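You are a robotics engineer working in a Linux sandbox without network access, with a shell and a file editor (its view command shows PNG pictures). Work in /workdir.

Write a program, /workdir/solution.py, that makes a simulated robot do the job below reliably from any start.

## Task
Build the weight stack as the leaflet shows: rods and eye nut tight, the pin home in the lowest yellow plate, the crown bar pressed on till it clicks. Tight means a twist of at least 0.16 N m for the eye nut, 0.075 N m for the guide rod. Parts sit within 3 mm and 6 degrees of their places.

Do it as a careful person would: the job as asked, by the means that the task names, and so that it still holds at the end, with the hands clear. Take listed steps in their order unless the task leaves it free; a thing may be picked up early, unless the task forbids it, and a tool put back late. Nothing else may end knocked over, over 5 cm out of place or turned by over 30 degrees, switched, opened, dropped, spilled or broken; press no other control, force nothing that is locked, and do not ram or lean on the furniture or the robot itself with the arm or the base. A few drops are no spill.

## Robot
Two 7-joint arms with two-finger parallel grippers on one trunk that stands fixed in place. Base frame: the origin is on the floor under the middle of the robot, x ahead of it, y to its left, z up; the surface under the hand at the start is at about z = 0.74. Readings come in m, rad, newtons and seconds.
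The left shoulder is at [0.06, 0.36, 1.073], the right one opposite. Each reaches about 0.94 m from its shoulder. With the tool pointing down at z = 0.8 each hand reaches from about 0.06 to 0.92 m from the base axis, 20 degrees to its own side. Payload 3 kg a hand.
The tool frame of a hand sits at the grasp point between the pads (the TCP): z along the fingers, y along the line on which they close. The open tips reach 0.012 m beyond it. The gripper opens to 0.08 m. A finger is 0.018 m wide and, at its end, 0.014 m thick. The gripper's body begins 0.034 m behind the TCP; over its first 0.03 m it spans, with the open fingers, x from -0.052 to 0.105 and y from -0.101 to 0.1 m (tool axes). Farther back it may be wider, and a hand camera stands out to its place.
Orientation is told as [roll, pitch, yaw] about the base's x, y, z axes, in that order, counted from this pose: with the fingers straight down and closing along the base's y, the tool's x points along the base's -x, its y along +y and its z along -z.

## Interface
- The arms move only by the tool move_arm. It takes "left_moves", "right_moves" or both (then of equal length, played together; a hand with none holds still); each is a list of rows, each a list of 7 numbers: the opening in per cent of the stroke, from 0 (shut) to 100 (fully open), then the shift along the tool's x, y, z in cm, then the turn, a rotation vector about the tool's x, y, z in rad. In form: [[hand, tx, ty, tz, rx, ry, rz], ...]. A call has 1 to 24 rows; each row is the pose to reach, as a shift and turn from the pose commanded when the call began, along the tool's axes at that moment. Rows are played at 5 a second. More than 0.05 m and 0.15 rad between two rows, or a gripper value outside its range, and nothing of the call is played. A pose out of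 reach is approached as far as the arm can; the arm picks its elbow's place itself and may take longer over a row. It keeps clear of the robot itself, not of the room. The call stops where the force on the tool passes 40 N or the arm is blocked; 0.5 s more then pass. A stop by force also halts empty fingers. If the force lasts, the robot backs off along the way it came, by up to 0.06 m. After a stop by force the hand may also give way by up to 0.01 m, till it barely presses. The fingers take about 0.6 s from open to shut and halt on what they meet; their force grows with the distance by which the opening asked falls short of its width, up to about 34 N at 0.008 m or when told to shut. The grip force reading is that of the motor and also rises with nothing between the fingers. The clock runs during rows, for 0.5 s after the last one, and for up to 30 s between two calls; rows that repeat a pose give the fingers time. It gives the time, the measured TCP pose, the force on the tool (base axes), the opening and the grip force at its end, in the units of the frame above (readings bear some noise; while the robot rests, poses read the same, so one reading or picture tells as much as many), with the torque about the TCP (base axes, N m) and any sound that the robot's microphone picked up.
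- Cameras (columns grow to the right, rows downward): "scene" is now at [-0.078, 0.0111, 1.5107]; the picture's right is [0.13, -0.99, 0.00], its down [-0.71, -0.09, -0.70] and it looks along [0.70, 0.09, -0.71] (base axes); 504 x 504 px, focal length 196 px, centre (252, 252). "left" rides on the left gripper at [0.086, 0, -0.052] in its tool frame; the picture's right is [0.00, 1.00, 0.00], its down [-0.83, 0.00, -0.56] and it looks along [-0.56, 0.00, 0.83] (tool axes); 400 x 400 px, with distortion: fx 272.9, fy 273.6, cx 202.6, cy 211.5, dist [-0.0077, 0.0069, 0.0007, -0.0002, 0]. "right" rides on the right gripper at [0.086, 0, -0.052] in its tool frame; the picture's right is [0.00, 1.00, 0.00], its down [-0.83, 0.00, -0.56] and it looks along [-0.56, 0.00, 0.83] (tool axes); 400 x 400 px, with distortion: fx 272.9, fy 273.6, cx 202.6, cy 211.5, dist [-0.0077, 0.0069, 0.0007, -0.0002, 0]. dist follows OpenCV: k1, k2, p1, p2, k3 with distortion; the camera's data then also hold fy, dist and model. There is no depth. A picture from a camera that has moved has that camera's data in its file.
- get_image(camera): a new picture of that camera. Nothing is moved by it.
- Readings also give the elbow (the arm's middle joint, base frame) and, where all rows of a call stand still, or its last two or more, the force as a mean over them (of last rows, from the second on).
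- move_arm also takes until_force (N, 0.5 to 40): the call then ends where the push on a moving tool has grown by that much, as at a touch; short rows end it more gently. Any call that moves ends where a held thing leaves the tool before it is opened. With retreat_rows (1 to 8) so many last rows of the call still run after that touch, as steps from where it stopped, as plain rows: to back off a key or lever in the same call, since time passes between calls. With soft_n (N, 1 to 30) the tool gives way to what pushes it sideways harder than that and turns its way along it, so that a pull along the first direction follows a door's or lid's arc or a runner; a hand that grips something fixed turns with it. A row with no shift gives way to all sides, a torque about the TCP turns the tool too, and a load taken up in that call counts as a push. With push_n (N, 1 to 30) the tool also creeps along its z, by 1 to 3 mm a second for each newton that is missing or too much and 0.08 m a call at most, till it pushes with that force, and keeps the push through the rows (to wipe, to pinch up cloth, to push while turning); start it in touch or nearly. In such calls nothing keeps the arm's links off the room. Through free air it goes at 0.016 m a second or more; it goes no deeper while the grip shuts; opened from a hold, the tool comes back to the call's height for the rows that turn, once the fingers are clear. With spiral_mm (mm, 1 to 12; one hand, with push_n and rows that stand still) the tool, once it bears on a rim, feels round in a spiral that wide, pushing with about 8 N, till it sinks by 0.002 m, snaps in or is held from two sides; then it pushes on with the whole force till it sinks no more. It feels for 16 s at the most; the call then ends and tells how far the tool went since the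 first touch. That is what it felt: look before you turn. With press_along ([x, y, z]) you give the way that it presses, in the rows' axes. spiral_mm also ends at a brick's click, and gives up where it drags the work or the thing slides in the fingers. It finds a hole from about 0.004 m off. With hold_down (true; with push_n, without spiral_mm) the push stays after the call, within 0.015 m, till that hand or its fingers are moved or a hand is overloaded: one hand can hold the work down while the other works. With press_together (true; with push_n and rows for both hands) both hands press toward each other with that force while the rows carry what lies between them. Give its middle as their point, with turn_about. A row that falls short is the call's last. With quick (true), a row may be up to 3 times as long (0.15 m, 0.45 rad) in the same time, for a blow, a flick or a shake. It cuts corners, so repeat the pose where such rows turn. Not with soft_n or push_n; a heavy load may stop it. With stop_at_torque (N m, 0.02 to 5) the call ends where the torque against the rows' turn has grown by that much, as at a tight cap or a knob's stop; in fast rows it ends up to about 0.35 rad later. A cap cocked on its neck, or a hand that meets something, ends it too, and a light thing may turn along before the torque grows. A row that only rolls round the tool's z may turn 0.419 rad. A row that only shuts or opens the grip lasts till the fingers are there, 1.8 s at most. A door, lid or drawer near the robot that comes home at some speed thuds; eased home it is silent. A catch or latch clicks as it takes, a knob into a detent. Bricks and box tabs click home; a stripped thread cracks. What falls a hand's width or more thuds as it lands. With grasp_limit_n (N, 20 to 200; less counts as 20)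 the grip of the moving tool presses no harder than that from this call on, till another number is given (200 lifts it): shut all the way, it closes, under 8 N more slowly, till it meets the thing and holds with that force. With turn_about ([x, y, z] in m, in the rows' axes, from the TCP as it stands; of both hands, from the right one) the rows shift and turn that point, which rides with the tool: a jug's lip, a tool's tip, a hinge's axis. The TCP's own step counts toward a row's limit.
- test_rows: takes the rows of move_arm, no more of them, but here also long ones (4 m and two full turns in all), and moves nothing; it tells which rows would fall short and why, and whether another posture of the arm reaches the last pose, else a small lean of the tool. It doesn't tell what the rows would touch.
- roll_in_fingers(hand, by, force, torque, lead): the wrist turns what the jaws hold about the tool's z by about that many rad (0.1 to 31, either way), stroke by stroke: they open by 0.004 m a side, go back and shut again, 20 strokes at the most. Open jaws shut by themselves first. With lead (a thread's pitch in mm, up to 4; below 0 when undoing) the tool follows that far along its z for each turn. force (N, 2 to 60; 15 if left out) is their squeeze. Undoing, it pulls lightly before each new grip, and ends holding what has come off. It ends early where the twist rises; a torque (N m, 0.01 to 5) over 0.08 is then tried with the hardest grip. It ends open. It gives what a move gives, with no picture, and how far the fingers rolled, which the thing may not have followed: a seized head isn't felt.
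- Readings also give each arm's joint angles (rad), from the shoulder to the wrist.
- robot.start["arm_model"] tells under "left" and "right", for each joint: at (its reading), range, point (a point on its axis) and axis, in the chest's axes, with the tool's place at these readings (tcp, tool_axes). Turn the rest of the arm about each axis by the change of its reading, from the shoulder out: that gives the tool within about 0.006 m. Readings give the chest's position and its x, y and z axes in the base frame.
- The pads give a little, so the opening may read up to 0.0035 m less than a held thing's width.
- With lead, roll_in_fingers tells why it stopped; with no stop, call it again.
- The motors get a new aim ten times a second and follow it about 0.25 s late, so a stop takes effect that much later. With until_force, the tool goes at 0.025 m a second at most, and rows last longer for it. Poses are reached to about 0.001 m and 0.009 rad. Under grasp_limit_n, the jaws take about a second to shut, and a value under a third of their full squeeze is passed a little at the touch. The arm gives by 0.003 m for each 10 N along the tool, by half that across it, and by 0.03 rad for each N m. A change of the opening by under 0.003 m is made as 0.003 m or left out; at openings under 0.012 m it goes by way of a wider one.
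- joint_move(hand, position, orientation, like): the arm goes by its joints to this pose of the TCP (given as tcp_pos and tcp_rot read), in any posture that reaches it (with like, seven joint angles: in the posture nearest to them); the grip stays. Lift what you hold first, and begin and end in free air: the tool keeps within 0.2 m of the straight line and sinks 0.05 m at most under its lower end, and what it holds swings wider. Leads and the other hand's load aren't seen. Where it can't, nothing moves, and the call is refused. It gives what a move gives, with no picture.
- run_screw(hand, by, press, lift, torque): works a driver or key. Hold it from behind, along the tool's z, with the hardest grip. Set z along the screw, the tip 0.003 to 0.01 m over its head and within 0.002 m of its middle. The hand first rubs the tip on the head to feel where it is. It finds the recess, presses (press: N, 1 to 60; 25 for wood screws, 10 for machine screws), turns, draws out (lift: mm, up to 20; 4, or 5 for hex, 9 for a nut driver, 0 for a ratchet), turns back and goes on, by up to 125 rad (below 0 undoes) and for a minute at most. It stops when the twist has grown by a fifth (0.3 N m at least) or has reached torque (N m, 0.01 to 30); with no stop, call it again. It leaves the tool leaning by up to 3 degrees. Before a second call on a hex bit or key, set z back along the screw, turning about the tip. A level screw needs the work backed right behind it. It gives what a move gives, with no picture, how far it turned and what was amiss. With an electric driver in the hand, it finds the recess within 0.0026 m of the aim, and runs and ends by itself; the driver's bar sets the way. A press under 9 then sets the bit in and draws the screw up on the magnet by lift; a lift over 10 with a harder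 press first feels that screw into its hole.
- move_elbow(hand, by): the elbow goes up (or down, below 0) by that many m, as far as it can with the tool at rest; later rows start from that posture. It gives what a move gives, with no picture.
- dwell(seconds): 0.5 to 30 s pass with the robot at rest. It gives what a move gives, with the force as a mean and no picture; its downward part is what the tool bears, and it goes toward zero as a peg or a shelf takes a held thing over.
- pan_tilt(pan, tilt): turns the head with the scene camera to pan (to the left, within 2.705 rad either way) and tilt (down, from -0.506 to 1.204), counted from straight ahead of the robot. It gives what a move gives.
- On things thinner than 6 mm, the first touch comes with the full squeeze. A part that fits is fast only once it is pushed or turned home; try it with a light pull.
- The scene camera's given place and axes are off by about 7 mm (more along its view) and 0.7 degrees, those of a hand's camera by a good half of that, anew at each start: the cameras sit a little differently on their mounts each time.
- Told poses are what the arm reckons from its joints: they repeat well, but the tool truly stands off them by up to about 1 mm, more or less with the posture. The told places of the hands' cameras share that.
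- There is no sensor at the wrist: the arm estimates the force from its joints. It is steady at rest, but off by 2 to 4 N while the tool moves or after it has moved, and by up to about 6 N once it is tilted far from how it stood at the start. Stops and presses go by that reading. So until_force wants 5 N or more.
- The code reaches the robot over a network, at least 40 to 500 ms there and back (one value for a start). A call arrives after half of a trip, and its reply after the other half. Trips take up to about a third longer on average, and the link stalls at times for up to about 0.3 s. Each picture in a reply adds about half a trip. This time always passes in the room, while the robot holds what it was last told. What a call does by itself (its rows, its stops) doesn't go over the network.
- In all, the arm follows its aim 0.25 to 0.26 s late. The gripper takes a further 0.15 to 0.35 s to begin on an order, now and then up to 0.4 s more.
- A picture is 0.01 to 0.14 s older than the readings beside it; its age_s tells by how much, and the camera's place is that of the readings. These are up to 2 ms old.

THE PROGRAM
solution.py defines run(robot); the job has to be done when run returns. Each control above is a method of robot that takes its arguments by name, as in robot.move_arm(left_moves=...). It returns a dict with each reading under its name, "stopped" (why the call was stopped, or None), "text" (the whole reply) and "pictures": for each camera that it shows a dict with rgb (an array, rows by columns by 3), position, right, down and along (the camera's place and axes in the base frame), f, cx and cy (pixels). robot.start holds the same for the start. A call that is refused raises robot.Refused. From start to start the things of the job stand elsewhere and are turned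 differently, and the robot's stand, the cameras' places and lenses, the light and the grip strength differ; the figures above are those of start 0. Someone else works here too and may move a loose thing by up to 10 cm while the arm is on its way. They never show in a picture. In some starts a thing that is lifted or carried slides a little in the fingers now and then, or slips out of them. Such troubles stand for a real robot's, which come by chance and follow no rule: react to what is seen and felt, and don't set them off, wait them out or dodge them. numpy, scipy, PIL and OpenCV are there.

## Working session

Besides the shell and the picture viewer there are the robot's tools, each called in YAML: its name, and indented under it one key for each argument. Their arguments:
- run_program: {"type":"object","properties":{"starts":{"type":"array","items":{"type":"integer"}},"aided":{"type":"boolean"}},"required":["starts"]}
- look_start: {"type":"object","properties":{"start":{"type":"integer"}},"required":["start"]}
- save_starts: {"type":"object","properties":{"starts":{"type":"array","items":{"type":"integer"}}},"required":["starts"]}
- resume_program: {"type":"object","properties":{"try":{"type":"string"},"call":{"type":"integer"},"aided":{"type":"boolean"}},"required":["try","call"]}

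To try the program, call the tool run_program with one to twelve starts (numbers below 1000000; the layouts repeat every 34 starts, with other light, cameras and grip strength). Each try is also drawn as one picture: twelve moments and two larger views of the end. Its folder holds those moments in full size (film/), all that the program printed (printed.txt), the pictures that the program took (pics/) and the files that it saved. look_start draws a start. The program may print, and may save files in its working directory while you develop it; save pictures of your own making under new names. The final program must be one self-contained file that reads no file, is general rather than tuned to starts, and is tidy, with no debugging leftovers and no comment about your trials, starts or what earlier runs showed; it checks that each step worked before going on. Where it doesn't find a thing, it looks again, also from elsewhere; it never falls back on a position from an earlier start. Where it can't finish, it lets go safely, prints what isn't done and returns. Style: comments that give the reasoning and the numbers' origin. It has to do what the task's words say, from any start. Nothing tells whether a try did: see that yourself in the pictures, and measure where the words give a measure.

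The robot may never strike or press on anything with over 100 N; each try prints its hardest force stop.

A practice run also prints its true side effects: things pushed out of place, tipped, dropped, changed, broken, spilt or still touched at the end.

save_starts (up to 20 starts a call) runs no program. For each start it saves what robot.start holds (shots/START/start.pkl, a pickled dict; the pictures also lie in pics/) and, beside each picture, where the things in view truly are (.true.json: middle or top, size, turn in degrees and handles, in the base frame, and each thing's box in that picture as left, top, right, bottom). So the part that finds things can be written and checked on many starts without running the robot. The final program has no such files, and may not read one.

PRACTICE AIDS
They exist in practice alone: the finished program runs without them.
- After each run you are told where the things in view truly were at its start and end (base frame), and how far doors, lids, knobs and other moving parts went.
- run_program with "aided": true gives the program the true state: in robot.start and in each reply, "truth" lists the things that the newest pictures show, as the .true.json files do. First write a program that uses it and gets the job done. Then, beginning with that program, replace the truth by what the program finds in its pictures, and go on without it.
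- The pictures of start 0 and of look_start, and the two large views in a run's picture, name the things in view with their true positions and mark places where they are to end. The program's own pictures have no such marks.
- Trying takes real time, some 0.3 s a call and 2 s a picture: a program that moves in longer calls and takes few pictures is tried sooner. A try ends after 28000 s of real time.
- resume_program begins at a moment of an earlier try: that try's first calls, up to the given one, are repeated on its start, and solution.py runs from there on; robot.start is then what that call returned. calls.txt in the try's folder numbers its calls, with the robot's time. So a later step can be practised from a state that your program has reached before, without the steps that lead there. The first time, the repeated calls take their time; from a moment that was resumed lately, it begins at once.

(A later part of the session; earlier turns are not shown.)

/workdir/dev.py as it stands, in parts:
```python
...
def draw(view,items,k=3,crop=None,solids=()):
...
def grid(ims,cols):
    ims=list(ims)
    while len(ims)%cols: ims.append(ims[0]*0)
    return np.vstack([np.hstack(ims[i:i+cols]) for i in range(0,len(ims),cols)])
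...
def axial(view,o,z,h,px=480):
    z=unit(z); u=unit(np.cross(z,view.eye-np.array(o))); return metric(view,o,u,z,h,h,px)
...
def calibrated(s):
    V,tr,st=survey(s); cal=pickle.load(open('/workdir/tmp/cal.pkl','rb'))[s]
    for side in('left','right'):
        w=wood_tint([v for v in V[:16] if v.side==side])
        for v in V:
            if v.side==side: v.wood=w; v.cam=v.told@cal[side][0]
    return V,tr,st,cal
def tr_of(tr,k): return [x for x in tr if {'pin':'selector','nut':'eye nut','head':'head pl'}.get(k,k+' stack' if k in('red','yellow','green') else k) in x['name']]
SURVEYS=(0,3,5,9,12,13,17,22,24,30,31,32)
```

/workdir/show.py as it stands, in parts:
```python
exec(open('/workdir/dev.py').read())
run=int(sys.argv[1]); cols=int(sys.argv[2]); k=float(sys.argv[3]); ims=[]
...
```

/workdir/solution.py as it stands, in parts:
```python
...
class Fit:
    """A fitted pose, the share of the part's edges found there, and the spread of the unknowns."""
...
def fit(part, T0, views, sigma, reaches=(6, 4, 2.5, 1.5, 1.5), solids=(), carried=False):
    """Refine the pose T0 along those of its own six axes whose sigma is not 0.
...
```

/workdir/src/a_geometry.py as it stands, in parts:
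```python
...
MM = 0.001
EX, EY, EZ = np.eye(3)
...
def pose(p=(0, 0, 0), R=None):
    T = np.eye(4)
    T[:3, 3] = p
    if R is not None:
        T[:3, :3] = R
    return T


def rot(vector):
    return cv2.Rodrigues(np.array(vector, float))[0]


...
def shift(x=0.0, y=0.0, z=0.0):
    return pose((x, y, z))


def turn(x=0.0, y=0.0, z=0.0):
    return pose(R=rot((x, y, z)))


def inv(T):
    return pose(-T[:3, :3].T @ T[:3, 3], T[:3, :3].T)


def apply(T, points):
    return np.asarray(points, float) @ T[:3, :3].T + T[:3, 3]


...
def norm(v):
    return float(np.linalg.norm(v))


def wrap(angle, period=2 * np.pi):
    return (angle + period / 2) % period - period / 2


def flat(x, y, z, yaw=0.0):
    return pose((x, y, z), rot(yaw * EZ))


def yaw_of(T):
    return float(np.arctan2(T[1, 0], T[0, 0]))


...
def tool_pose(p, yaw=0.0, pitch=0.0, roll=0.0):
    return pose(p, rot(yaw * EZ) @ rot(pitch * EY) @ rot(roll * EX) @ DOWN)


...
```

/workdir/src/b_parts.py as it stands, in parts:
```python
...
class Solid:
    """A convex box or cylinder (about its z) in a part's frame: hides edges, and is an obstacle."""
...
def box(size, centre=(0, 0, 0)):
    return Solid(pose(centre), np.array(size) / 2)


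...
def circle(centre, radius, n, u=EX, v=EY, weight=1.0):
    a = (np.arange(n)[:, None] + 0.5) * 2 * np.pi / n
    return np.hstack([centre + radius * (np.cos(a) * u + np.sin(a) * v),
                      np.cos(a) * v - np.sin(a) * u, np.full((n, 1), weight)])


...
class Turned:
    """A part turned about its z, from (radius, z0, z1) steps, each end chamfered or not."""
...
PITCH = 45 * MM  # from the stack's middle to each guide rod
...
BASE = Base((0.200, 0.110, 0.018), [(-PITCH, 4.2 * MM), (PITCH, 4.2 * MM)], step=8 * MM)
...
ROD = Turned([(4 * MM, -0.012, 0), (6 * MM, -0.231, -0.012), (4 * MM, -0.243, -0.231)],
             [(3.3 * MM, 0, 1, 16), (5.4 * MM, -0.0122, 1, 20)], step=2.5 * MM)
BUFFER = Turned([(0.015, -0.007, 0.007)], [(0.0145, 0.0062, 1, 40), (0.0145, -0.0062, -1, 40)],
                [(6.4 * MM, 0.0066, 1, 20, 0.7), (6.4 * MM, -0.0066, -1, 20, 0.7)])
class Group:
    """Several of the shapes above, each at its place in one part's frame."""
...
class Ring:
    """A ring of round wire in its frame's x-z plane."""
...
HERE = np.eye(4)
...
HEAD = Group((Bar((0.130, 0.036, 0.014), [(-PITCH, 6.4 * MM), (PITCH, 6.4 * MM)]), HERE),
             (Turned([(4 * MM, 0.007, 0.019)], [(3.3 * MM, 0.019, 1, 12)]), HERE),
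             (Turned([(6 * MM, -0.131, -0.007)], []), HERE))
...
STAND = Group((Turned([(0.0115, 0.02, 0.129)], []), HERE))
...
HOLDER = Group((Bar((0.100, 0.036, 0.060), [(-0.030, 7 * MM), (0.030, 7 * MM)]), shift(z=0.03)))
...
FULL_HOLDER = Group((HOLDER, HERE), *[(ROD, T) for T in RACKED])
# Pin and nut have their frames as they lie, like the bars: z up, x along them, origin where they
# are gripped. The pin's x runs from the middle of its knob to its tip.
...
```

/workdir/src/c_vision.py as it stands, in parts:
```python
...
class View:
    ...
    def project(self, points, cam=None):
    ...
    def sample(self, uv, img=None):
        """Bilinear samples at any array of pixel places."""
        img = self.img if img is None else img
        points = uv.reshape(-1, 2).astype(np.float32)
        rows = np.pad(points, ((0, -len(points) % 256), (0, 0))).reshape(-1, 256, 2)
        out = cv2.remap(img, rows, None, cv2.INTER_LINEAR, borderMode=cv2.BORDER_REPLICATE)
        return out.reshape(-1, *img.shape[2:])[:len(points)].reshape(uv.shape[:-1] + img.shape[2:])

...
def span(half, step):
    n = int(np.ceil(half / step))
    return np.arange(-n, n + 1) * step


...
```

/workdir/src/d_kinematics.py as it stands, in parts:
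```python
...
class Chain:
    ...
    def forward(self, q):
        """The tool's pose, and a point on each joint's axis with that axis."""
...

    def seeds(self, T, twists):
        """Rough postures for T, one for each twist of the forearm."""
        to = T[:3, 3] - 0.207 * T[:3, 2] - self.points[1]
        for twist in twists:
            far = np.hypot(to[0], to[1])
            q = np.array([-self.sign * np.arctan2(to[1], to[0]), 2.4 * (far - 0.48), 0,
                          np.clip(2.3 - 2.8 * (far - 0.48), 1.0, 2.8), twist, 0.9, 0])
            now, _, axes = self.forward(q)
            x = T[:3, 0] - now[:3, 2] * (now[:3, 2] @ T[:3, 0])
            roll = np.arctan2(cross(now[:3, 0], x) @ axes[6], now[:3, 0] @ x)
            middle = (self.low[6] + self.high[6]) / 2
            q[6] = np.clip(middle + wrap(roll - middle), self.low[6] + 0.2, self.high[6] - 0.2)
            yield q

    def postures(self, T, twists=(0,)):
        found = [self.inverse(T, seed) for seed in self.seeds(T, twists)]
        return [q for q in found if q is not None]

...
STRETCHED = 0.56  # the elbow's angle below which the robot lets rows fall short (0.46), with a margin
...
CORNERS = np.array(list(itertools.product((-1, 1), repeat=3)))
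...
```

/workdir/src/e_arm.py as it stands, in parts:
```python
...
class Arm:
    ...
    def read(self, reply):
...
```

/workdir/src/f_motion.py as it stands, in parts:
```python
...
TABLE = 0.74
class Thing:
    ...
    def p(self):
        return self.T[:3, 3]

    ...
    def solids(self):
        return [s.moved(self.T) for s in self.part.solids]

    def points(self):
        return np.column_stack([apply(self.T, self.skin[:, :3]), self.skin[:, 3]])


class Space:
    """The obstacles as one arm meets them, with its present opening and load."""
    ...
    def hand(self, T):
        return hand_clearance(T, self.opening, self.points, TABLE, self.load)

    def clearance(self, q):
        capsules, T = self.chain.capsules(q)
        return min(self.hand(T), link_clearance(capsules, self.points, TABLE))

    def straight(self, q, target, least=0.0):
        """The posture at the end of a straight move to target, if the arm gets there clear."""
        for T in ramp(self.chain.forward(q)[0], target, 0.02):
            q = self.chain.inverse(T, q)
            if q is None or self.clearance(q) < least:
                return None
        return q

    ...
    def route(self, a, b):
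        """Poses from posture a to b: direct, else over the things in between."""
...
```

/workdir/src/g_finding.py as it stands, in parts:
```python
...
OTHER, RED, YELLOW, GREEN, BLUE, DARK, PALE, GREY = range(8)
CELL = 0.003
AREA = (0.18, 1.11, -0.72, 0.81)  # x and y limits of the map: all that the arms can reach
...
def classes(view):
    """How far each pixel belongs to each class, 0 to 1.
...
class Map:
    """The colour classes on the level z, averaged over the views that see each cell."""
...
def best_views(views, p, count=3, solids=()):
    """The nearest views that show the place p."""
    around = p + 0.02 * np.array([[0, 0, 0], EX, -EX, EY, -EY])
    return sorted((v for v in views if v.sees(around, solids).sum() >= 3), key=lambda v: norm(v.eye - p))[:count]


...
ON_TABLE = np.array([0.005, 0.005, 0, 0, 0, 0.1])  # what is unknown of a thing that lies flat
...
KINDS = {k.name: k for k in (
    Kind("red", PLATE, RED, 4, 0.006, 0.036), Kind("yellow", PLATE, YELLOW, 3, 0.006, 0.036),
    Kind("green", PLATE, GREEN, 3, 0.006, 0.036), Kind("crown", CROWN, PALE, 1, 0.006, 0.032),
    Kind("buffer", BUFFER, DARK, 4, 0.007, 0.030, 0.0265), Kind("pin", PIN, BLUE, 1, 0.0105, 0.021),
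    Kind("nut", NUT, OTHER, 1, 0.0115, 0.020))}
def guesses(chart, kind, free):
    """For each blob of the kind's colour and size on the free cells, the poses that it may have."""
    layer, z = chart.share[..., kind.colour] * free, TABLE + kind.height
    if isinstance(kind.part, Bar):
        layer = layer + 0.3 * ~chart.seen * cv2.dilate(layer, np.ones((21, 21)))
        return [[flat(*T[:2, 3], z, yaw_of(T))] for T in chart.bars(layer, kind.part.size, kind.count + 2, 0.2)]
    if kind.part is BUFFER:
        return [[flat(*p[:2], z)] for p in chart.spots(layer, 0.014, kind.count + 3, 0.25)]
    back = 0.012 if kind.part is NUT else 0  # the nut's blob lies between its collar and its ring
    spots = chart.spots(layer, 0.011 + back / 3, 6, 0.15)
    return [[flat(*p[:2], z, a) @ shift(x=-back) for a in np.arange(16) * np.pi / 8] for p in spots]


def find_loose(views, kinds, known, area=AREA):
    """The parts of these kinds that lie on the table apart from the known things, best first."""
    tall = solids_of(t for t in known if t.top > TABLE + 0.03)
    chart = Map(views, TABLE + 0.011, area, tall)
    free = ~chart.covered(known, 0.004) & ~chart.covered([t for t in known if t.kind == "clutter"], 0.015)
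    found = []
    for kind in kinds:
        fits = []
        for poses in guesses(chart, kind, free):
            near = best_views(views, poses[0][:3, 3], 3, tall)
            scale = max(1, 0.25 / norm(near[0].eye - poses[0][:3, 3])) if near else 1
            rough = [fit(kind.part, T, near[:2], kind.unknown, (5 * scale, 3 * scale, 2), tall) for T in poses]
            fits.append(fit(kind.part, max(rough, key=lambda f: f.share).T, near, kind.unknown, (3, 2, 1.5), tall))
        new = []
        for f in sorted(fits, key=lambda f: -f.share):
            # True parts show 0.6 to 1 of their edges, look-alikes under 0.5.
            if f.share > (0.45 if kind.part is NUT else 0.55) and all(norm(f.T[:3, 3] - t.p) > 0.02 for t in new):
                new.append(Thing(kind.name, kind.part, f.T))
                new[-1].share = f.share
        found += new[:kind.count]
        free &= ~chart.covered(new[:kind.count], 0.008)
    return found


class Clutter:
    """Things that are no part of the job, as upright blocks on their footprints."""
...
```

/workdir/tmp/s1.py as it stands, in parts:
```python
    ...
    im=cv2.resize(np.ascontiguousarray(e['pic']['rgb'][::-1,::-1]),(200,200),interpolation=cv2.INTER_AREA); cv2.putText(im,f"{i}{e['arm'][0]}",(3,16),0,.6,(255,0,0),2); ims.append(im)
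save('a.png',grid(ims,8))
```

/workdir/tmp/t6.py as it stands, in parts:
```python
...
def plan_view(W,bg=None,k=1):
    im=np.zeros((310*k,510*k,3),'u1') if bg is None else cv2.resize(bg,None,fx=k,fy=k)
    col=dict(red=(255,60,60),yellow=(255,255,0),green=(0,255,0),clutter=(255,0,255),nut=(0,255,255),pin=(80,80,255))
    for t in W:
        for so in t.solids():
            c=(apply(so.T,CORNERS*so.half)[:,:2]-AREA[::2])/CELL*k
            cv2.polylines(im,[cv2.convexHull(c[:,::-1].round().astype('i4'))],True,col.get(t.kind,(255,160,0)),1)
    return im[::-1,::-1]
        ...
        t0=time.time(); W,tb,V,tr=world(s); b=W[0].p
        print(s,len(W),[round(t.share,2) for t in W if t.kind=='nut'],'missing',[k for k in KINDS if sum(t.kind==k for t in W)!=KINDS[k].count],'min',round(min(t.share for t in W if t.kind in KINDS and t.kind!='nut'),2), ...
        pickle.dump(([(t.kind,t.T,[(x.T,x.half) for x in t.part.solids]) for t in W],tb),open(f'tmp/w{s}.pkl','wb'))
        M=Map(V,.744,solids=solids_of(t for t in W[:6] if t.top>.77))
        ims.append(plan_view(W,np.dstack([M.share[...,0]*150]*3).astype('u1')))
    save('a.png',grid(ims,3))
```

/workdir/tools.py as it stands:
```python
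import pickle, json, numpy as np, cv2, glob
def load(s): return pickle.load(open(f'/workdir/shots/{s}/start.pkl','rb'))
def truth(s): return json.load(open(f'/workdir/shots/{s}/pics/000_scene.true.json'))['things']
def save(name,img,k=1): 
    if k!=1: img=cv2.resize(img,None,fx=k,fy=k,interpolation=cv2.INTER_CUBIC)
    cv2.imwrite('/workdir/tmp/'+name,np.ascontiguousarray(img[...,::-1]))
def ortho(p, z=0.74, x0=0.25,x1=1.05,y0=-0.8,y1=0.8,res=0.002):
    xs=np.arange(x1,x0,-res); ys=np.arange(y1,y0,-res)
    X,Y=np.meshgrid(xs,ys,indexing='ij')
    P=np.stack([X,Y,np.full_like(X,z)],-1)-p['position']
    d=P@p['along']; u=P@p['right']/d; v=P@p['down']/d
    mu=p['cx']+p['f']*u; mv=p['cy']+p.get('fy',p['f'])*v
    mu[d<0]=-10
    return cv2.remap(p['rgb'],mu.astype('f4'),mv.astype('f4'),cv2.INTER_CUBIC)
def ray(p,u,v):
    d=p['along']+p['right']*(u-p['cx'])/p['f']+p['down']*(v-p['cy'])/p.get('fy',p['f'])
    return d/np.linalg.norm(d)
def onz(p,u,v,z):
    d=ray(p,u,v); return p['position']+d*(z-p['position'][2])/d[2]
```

View /workdir/tmp/a.png

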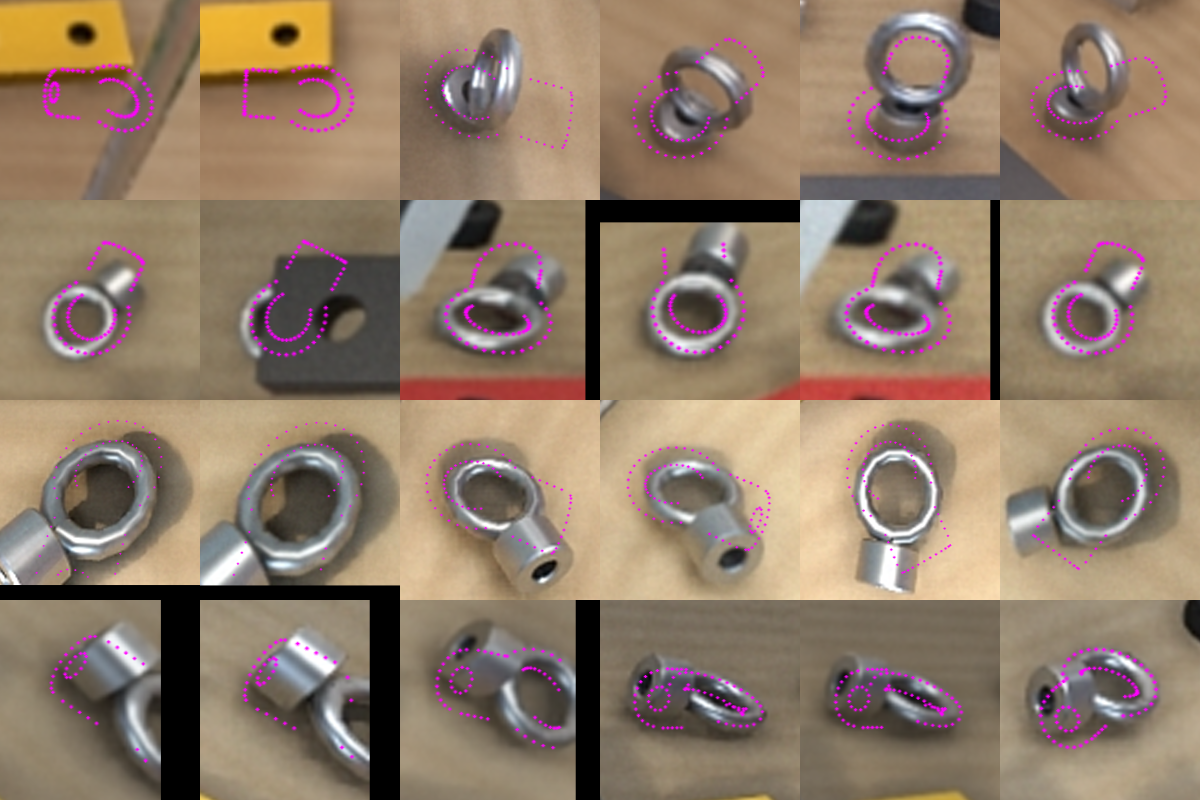

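```bash
cd /workdir; cat > tmp/t9.py <<'EOF'
exec(open('dev.py').read())
import collections
C=collections.defaultdict(list)
for s in range(34):
    T=[]
    for c in('scene','left','right'): T+=json.load(open(f'shots/{s}/pics/000_{c}.true.json'))['things']
    T={(x['name'],tuple(x['centre'])):x for x in T}.values()
    for x in T:
        C[x['name']].append((s,x['tilt']))
for k,v in C.items():
    if any(w in k for w in('stack','nut','pin','buffer','crown','rod','head')): print(k,len(v),collections.Counter(t for s,t in v), [s for s,t in v if t==0] if 'nut' in k or 'pin' in k else '')
ims=[]
V,tr,st,cal=calibrated(13); p=np.array([.758,-.002,.763])
ims+=[axial(v,p,EZ,.03,300) for v in best_views(V,p,6)[2:]]
V,tr,st,cal=calibrated(3); x=tr_of(tr,'nut')[0]; print(x); p=np.array(x['centre']); a=np.radians(x['yaw']); z=rot(a*EZ)@rot(np.radians(104)*EX)@EZ
ims+=[axial(v,p,z,.03,300) for v in best_views(V,p,6)[:4]]
save('a.png',grid(ims,4))
EOF
python3 tmp/t9.py
```

```text
red stack plate 136 Counter({0: 136}) 
yellow stack plate 102 Counter({0: 102}) 
green stack plate 102 Counter({0: 102}) 
head plate 34 Counter({0: 34}) 
selector pin 34 Counter({91: 34}) []
rubber buffer 134 Counter({0: 134}) 
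eye nut 2 Counter({104: 2}) []
{'name': 'eye nut', 'centre': [0.455, 0.058, 0.748], 'size': [0.036, 0.021, 0.046], 'yaw': 51.0, 'tilt': 104, 'foot_top_z': [0.732, 0.763]}
```

View /workdir/tmp/a.png

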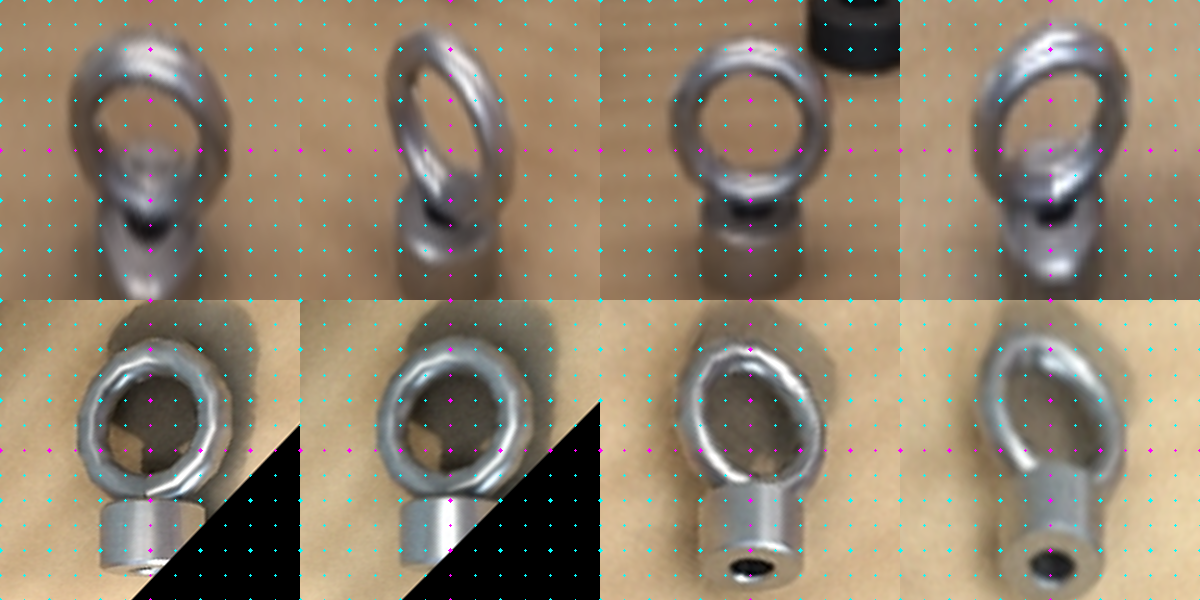

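```bash
cd /workdir; python3 - <<'EOF'
s=open('src/b_parts.py').read()
i=s.index("# Pin and nut have")
s=s[:i]+'''# The pin's frame is as it lies, like the bars': z up, x from the middle of its knob to its tip.
PIN_TIP = 0.051
PIN = Group((Turned([(0.0105, -0.011, 0.011), (2.4 * MM, 0.011, PIN_TIP)],
                    [(0.0102, 0.011, 1, 24), (0.0102, -0.011, -1, 24)]), turn(y=np.pi / 2)))
# The nut's origin is the middle of its collar, z toward the ring, y square to the ring's plane.
COLLAR, RING_AT = 0.007, 0.023
NUT = Group((Turned([(0.010, -COLLAR, COLLAR)], [(9.7 * MM, -COLLAR, -1, 24)], [(4 * MM, -COLLAR, -1, 12, 1.0)]), HERE),
            (Ring(0.013, 3 * MM), shift(z=RING_AT)))
NUT.bulk = NUT.solids + [box((0.032, 0.006, 0.032), (0, 0, RING_AT))]
# It stands on its collar, or lies on collar and ring, tipped by 104 degrees.
NUT_RESTS = [shift(z=COLLAR), shift(z=0.0114) @ turn(x=np.radians(104))]
'''
open('src/b_parts.py','w').write(s)
s=open('src/g_finding.py').read()
s=s.replace('''    back = 0.012 if kind.part is NUT else 0  # the nut's blob lies between its collar and its ring
    spots = chart.spots(layer, 0.011 + back / 3, 6, 0.15)
    return [[flat(*p[:2], z, a) @ shift(x=-back) for a in np.arange(16) * np.pi / 8] for p in spots]
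''','''    return [[flat(*p[:2], z, a) for a in np.arange(16) * np.pi / 8] for p in chart.spots(layer, 0.011, 3, 0.15)]


def nut_near(views, p, solids=()):
    """The nut's pose near p, and how well its outline there parts steel from wood.

    Polished steel is full of false edges, so the outline is placed first and the edges only refine it.
    """
    ring = np.vstack([circle(RING_AT * EZ, r, 12, EX, EZ)[:, :3] for r in (0.013, 0.005, 0.021)])
    steel = np.vstack([ring[:12], circle(0 * EZ, 0.005, 6)[:, :3]])
    air = np.vstack([ring[12:24:2], ring[24:][ring[24:, 2] > 0.012], circle(-0.003 * EZ, 0.016, 2, EY, EX)[:, :3]])
    weight = np.concatenate([np.full(len(steel), 1 / len(steel)), np.full(len(air), -1 / len(air))])
    steps = np.array([(x, y, 0) for x in span(0.016, 0.002) for y in span(0.016, 0.002)])
    layers = [cv2.GaussianBlur(classes(v)[..., GREY] + classes(v)[..., PALE] - classes(v)[..., DARK] / 2, (0, 0), 1)
              for v in views]

    def outline_score(points):
        return sum(v.sample(v.project(points), layer) for v, layer in zip(views, layers)) @ weight / len(views)

    trials = []
    for rest, yaw in itertools.product(NUT_RESTS, np.arange(24) * np.pi / 12):
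        T = flat(*p[:2], TABLE, yaw) @ rest
        T[:2, 3] -= 0.015 * T[:2, 2]
        scores = outline_score(apply(T, np.vstack([steel, air])) + steps[:, None])
        trials.append((scores.max(), pose(steps[scores.argmax()]) @ T @ inv(rest), rest))
    results = []
    for _, T, rest in sorted(trials, key=lambda t: -t[0])[:4]:
        f = fit(Group((NUT, rest)), T, views, ON_TABLE * 0.3, (3, 2, 1.5), solids)
        results.append(Fit(f.T @ rest, (f.share + outline_score(apply(f.T @ rest, np.vstack([steel, air])))) / 2))
    return max(results, key=lambda f: f.share)
''')
s=s.replace('''        fits = []
        for poses in guesses(chart, kind, free):
''','''        fits = []
        if kind.part is NUT:
            spots = chart.spots(chart.share[..., OTHER] * free, 0.015, 5, 0.1)
            fits = [nut_near(near, p, tall) for p in spots if (near := best_views(views, p, 3, tall))]
        for poses in [] if kind.part is NUT else guesses(chart, kind, free):
''')
s=s.replace("                new[-1].share = f.share","                new[-1].share = f.share; new[-1].all=sorted(round(f.share,2) for f in fits)[::-1]")
s=s.replace("(0.45 if kind.part is NUT else 0.55)","(0.35 if kind.part is NUT else 0.55)")
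open('src/g_finding.py','w').write(s)
s=open('tmp/t6.py').read()
s=s.replace("(t.T@shift(x=.015))[:2,3]-x['centre'][:2])))","(t.T@shift(z=.016))[:2,3]-x['centre'][:2])),round(np.degrees(wrap(yaw_of(t.T)-np.radians(x['yaw']),np.pi))))").replace("[round(t.share,2) for t in W if t.kind=='nut']","[np.array(t.all) for t in W if t.kind=='nut']")
s=s.replace("        ims.append(plan_view(W,np.dstack([M.share[...,0]*150]*3).astype('u1')))","        ims+=[draw(v,[(NUT,W[-1].T)],crop=160) for v in (best_views(V,W[-1].p,2)*2)[:2]]").replace("grid(ims,3)","grid(ims,8)").replace("        M=Map(V,.744","        #")
open('tmp/t6.py','w').write(s)
EOF
python3 tmp/t6.py
```

```text
0 28 [array([0.82, 0.48, 0.41, 0.18, 0.17])] missing [] min 0.73 nut [(np.float64(0.82), 2, -4)] 7
3 26 [array([0.88, 0.88, 0.15])] missing [] min 0.76 nut [(np.float64(0.88), 1, -3)] 6
5 26 [array([1.14, 0.63, 0.27, 0.27, 0.26])] missing [] min 0.71 nut [] 6
9 28 [array([1.25, 1.25, 0.27])] missing [] min 0.69 nut [] 6
12 28 [array([1.15, 1.03, 0.21, 0.2 , 0.17])] missing [] min 0.75 nut [(np.float64(1.15), 1, 2)] 7
13 28 [array([0.53, 0.26, 0.17, 0.17, 0.16])] missing [] min 0.9 nut [(np.float64(0.53), 10, 62)] 6
17 28 [array([1.12, 0.99, 0.22, 0.15])] missing [] min 0.78 nut [(np.float64(1.12), 1, 2)] 6
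22 28 [array([1.1 , 0.49, 0.29, 0.08, 0.07])] missing [] min 0.85 nut [(np.float64(1.1), 1, 3)] 6
24 28 [array([1.21, 1.19, 0.41, 0.22, 0.17])] missing [] min 0.82 nut [(np.float64(1.21), 1, 3)] 6
30 26 [array([1.25, 0.56, 0.16, 0.12])] missing [] min 0.8 nut [(np.float64(1.25), 0, -1)] 6
31 28 [array([1.21, 1.21, 0.21, 0.16, 0.1 ])] missing [] min 0.81 nut [(np.float64(1.21), 0, -1)] 6
32 28 [array([1.27, 1.24, 0.27, 0.24, 0.14])] missing [] min 0.84 nut [] 6
```

View /workdir/tmp/a.png

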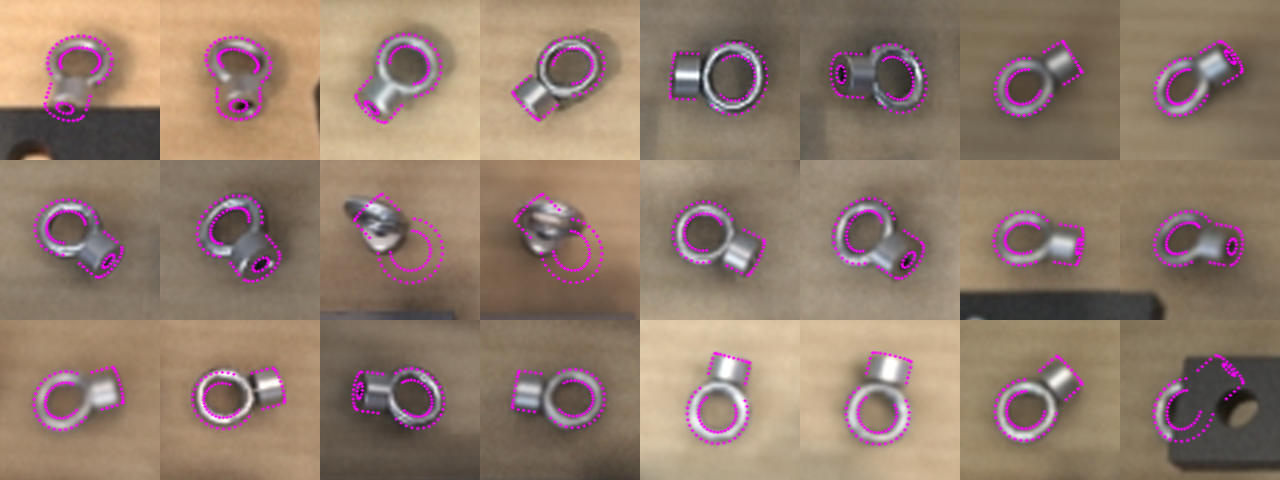

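```bash
cd /workdir; python3 - <<'EOF'
s=open('src/g_finding.py').read()
a=s.index("    ring = np.vstack([circle(RING_AT"); b=s.index("def find_loose")
s=s[:a]+'''    balls = np.vstack([circle(RING_AT * EZ, 0.013, 24, EX, EZ)[:, :4] * (1, 1, 1, 0) + (0, 0, 0, 0.003)]
                      + [circle(z * EZ, 0.006, 8)[:, :4] * (1, 1, 1, 0) + (0, 0, 0, 0.004) for z in (-0.003, 0.003)])
    sheet = np.array(list(itertools.product(span(0.03, 0.002), repeat=2)))
    steps = np.array([(x, y, 0) for x in span(0.016, 0.002) for y in span(0.016, 0.002)])
    layers = [cv2.GaussianBlur((classes(v)[..., GREY] + classes(v)[..., PALE]) / 2, (0, 0), 1) for v in views]

    def outline_scores(T, steps):
        total = 0
        for view, layer in zip(views, layers):
            middle = apply(T, 0.016 * EZ)
            scale = view.f[0] / ((middle - view.eye) @ view.cam[:3, 2])
            uv = view.project(middle) + sheet * scale
            gap = np.linalg.norm(uv[:, None] - view.project(apply(T, balls[:, :3])), axis=-1) / scale
            gap = (gap - balls[:, 3]).min(1)
            moved = (view.project(middle + steps) - view.project(middle))[:, None]
            for cells, sign in ((gap < -0.5 * MM, 1), ((gap > 0.001) & (gap < 0.005), -1)):
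                total = total + sign * view.sample(uv[cells] + moved, layer).mean(1)
        return total / len(views)

    trials = []
    for rest, yaw in itertools.product(NUT_RESTS, np.arange(24) * np.pi / 12):
        T = flat(*p[:2], TABLE, yaw) @ rest
        T[:2, 3] -= 0.015 * T[:2, 2]
        scores = outline_scores(T, steps)
        trials.append((scores.max(), pose(steps[scores.argmax()]) @ T @ inv(rest), rest))
    results = []
    for _, T, rest in sorted(trials, key=lambda t: -t[0])[:5]:
        f = fit(Group((NUT, rest)), T, views, ON_TABLE * 0.3, (3, 2, 1.5), solids)
        results.append(Fit(f.T @ rest, (f.share + outline_scores(f.T @ rest, np.zeros((1, 3)))[0]) / 2))
    return max(results, key=lambda f: f.share)


'''+s[b:]
open('src/g_finding.py','w').write(s)
EOF
python3 tmp/t6.py | cut -c1-150
cat > tmp/t8.py <<'EOF'
exec(open('dev.py').read())
V,tr,st,cal=calibrated(13); p=np.array([.758,-.002,.75])
for vs in (best_views(V[:16],p,3),best_views(V[16:],p,3),best_views(V[16:],p,6)[3:]):
    f=nut_near(vs,p); print(f.share,f.T[:3,3],f.T[2,2],np.degrees(yaw_of(f.T)))
EOF
python3 tmp/t8.py
```

```text
0 28 [array([0.54, 0.37, 0.21, 0.07, 0.07], dtype=float32)] missing [] min 0.73 nut [(np.float32(0.54), 2, -4)] 7
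3 26 [array([0.57, 0.57, 0.11], dtype=float32)] missing [] min 0.76 nut [(np.float32(0.57), 0, 3)] 6
5 26 [array([0.65, 0.45, 0.28, 0.18, 0.16], dtype=float32)] missing [] min 0.71 nut [] 7
9 28 [array([0.73, 0.73, 0.16], dtype=float32)] missing [] min 0.69 nut [] 7
12 28 [array([0.69, 0.6 , 0.2 , 0.19, 0.19], dtype=float32)] missing [] min 0.75 nut [(np.float32(0.69), 1, 2)] 8
13 28 [array([0.61, 0.24, 0.23, 0.2 , 0.15], dtype=float32)] missing [] min 0.9 nut [(np.float32(0.61), 1, 1)] 8
17 28 [array([0.65, 0.42, 0.17, 0.14], dtype=float32)] missing [] min 0.78 nut [(np.float32(0.65), 1, 2)] 7
22 28 [array([0.67, 0.37, 0.23, 0.06, 0.06], dtype=float32)] missing [] min 0.85 nut [(np.float32(0.67), 1, 3)] 7
24 28 [array([0.69, 0.68, 0.27, 0.17, 0.13], dtype=float32)] missing [] min 0.82 nut [(np.float32(0.69), 1, 3)] 7
30 26 [array([0.69, 0.44, 0.14, 0.11], dtype=float32)] missing [] min 0.8 nut [(np.float32(0.69), 0, -1)] 7
31 28 [array([0.69, 0.69, 0.17, 0.13, 0.12], dtype=float32)] missing [] min 0.81 nut [(np.float32(0.69), 0, -2)] 7
32 28 [array([0.74, 0.72, 0.26, 0.2 , 0.1 ], dtype=float32)] missing [] min 0.84 nut [] 8
0.62287927 [ 0.7579 -0.0029  0.747 ] 1.0 74.61905914747224
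0.57789546 [ 0.7574 -0.0022  0.747 ] 1.0 82.70387663292979
0.65663064 [ 0.7569 -0.0021  0.747 ] 1.0 79.45329158786926
```

```bash
cd /workdir
cat > src/h_planning.py <<'EOF'
# ----------------------------------------------------------------------------------------------
# Choosing grips
# ----------------------------------------------------------------------------------------------
HOVER = 0.04
TIP_GAP = 2.5 * MM  # between the fingertips and the table: the arm is good to about 1.5 mm


def tip_drop(pitch):
    """How far the fingers' lowest corner lies under the TCP."""
    return 0.012 * np.cos(pitch) + 0.009 * abs(np.sin(pitch))


class Grip:
    """A tool pose on a part. A `fitting` grip serves to build the part in, others only to move it."""

    def __init__(self, T, width, cost, fitting):
        self.T, self.width, self.cost, self.fitting = T, width, cost, fitting
        self.arm, self.opening, self.above = None, None, None


def grips(thing):
    """The grips on a part that lies on the table, best first.

    Leaning the hand gains reach (0.08 m at 30 degrees) and gets it out from under other things.
    """
    p, yaw, width = thing.p, yaw_of(thing.T), KINDS[thing.kind].width
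    pitches = (0, 0.15, -0.15, 0.3, -0.33, 0.45, 0.6, 0.75)
    out = []

    def add(at, yaw, pitch, cost, fitting, z=None, width=width):
        z = TABLE + TIP_GAP + tip_drop(pitch) if z is None else z
        out.append(Grip(tool_pose((*at[:2], z), yaw, pitch), width, cost + abs(pitch) + (not fitting), fitting))

    if thing.part is BUFFER:
        for a, pitch in itertools.product(np.arange(16) * np.pi / 8, pitches):
            add(p, a, pitch, 0.02 * abs(wrap(a)), True)
    elif thing.part is PIN:
        # It goes into the stack from a hand that leans back, so that the hand's body stays clear.
        for a, pitch in itertools.product((0, np.pi), pitches):
            add(apply(thing.T, -0.003 * EX), yaw + a, pitch, 0, a == 0 and pitch < -0.3)
    elif thing.part is NUT and thing.T[2, 2] > 0.9:
        for a, pitch in itertools.product((0, np.pi), pitches):
            add(p, yaw + a, pitch, 0, pitch == 0, p[2] + RING_AT + 0.016, 0.006)
    elif thing.part is NUT:
        # By the collar, the camera on the side of the mouth: that leaves the ring to the other hand.
        for a, pitch in itertools.product((-np.pi / 2, np.pi / 2), pitches):
            add(apply(thing.T, -0.003 * EZ), yaw + a, pitch, 0, a < 0 and abs(pitch) < 0.2)
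    else:
        for a, pitch, x in itertools.product((0, np.pi), pitches, (0, 0.02, -0.02, 0.035, -0.035, 0.052, -0.052)):
            add(apply(thing.T, x * EX), yaw + a, pitch, 12 * abs(x), x == 0 and abs(pitch) < 0.2)
    return sorted(out, key=lambda g: g.cost)


def plan_grip(arms, candidates, things, routed=True):
    """The first of the candidates that an arm can come down on, and get to, clear of the things."""
    spaces = {arm: Space(arm, things) for arm in arms}
    for grip in candidates:
        for arm in sorted(arms, key=lambda arm: arm.chain.stretch(grip.T)):
            space = spaces[arm]
            for spare in (0.012, 0.006):
                space.opening = grip.width + spare
                if arm.chain.stretch(grip.T) > 1 or space.hand(grip.T) < 0:
                    continue
                for q in arm.chain.postures(grip.T):
                    above = space.straight(q, shift(z=HOVER) @ grip.T) if space.clearance(q) >= 0 else None
                    if above is not None and (not routed or space.route(arm.q, above) is not None):
                        grip.arm, grip.opening, grip.above = arm, space.opening, above
                        return grip
    return None
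EOF
python3 - <<'EOF'
s=open('/workdir/src/d_kinematics.py').read()
s=s.replace('''    def seeds(self''','''    def stretch(self, T):
        """How far out the wrist is at T, as a share of a little more than the arm can do."""
        return norm(T[:3, 3] - 0.207 * T[:3, 2] - self.points[1]) / 0.84

    def seeds(self''')
open('/workdir/src/d_kinematics.py','w').write(s)
EOF
cat > sim.py <<'EOF'
exec(open('/workdir/dev.py').read())
class FakeArm:
    def __init__(s,st,side):
        s.side=side; s.sign=1 if side=='left' else -1; s.chain=Chain(st,side); s.opening=s.grip=.08; s.load=[]
        s.q=s.chain.postures(tool_pose((.38,s.sign*.42,1.08)))[0]; s.T=s.chain.forward(s.q)[0]
def layout(s):
    st=load(s); T=[]
    for c in('scene','left','right'): T+=json.load(open(f'/workdir/shots/{s}/pics/000_{c}.true.json'))['things']
    T=list({(x['name'],tuple(x['centre'])):x for x in T}.values()); h=np.array(tr_of(T,'head')[0]['centre']); b=h+(-.135,.355,0)
    W0,tb=pickle.load(open('/workdir/tmp/w0.pkl','rb')); d=shift(b[0]-.61,b[1]-.11)
    P=dict(base=BASE,head=HEAD,stand=STAND,holder=HOLDER,rod=ROD)
    W=[Thing(k,P.get(k) or Clutter([Solid(*x) for x in so]),d@t) for k,t,so in W0 if k not in KINDS]
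    if s in SURVEYS: W+=[Thing(k,KINDS[k].part,t) for k,t,so in pickle.load(open(f'/workdir/tmp/w{s}.pkl','rb'))[0] if k in KINDS]
    else:
        for k in('red','yellow','green','buffer','pin'):
            for x in tr_of(T,k):
                t=flat(*x['centre'],np.radians(x['yaw']))
                if k=='pin': t=t@turn(z=np.pi/2)@shift(x=-.02)
                W.append(Thing(k,KINDS[k].part,t))
    return [FakeArm(st,'left'),FakeArm(st,'right')],W,np.array(tb)+np.repeat(d[:2,3],2)
def plan_view(W,k=1,mark=()):
    im=np.zeros((310*k,510*k,3),'u1')
    col=dict(red=(255,60,60),yellow=(255,255,0),green=(0,255,0),clutter=(255,0,255),nut=(0,255,255),pin=(80,80,255))
    for t in W:
        for so in t.solids():
            c=(apply(so.T,CORNERS*so.half)[:,:2]-AREA[::2])/CELL*k; h=cv2.convexHull(c[:,::-1].round().astype('i4'))
            cv2.polylines(im,[h],True,col.get(t.kind,(255,160,0)),1)
            if t in mark: cv2.fillConvexPoly(im,h,(255,255,255))
    return np.ascontiguousarray(im[::-1,::-1])
EOF
cat > tmp/p1.py <<'EOF'
exec(open('sim.py').read())
arms,W,tb=layout(0); C=arms[0].chain
best=0
for q4 in (STRETCHED,):
  for q5 in np.linspace(-2,2,9):
    for q6 in np.linspace(0,2,9):
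        T=C.forward(np.array([0,1,0,q4,q5,q6,0]))[0]; best=max(best,C.stretch(T))
print('max stretch',best, C.low,C.high)
ims=[]
for s in range(34):
    t0=time.time(); arms,W,tb=layout(s); B=W[0].T
    fixed=[t for t in W if t.kind not in KINDS]
    later=[t for t in fixed if t.kind!='rod']+[Thing('rod',ROD,B@shift(x,0,.241)) for x in(-PITCH,PITCH)]+[Thing('stack',Clutter([box((.13,.036,.15),(0,0,.084))]),B)]
    o=[]; mark=[]
    for t in W:
        if t.kind not in KINDS: continue
        g=plan_grip(arms,grips(t),later+[t])
        if g and g.fitting: continue
        g0=plan_grip(arms,grips(t),fixed+[t])
        o.append(t.kind[:3]+('L' if g else '')+('E' if g0 else '')+('!' if not g and not g0 else ''))
        if not g and not g0: mark.append(t)
    print(s,W[0].p[:2].round(2),*o,round(time.time()-t0))
    if mark: im=plan_view(W,1,mark); cv2.putText(im,str(s),(5,20),0,.6,(255,255,255),1); ims.append(im[:230,:])
save('a.png',grid(ims,3))
EOF
python3 tmp/p1.py
```

```text
max stretch 0.9600715465204208 [-2.8623 -1.7279 -2.8623  0.1047 -2.8623 -0.576  -3.6477] [2.8623 1.7279 2.8623 3.0369 2.8623 3.1241 2.0769]
0 [0.61 0.11] red! yel! yelLE greL croE pinE nut! 29
1 [ 0.56 -0.04] redLE yelLE yelLE pinE 25
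2 [ 0.56 -0.04] yelLE yel! buf! pinLE 26
3 [0.56 0.01] redLE redLE yelLE cro! pinE nutLE 15
4 [0.56 0.06] yelLE bufE pinLE 11
5 [ 0.56 -0.04] redLE yelLE yel! yelLE cro! bufE pinLE nutLE 19
6 [0.61 0.11] redLE yelLE yel! greLE pinE 29
7 [ 0.61 -0.09] redLE yelLE yelLE greLE pinE 9
8 [0.61 0.11] redLE red! buf! pinE 8
9 [0.56 0.16] yel! yelLE cro! bufE nut! 16
10 [0.56 0.06] redLE redLE yelLE yel! pinLE 11
11 [0.61 0.01] redL yelLE yel! bufE buf! pinLE 16
12 [0.61 0.11] redLE red! yel! yelLE greL croE pinE nutLE 16
13 [0.66 0.06] yelLE yel! yel! greLE cro! buf! pinE nutE 16
14 [0.61 0.11] redLE red! yelLE gre! bufE pinE 15
15 [0.61 0.01] redLE buf! buf! pinE 12
16 [0.56 0.06] redL yelLE greLE greLE greLE pinE 12
17 [0.56 0.06] yelLE cro! pinLE nutLE 13
18 [0.56 0.16] redLE redL redLE yel! greLE pinLE 13
19 [0.56 0.16] redLE redLE pinLE 10
20 [0.61 0.06] redLE redLE redLE yelLE buf! pinLE 16
21 [0.66 0.01] redLE red! yel! yelLE greLE pinE 11
22 [0.61 0.11] redLE red! croE buf! pinE nut! 10
23 [ 0.56 -0.04] yelLE yelLE greLE pinLE 8
24 [0.66 0.06] redLE red! yelLE yelLE greLE gre! cro! bufE pinE nutE 41
25 [0.66 0.06] redLE yelLE yel! bufE buf! pinE 32
26 [0.61 0.16] redLE redLE yelLE yelLE yelLE gre! pinLE 12
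27 [0.61 0.06] redLE pinE 28
28 [0.61 0.06] red! yel! yelLE buf! pinLE 13
29 [ 0.61 -0.04] redLE red! yel! greLE bufE pinE 13
30 [0.66 0.01] yel! yelLE greLE gre! croLE nutE 10
31 [0.66 0.06] redLE yelLE greL gre! cro! buf! nutLE 10
32 [0.61 0.16] yelLE gre! croLE buf! pinE nut! 15
33 [ 0.61 -0.04] redLE red! yelLE yelLE gre! pinLE 17
```

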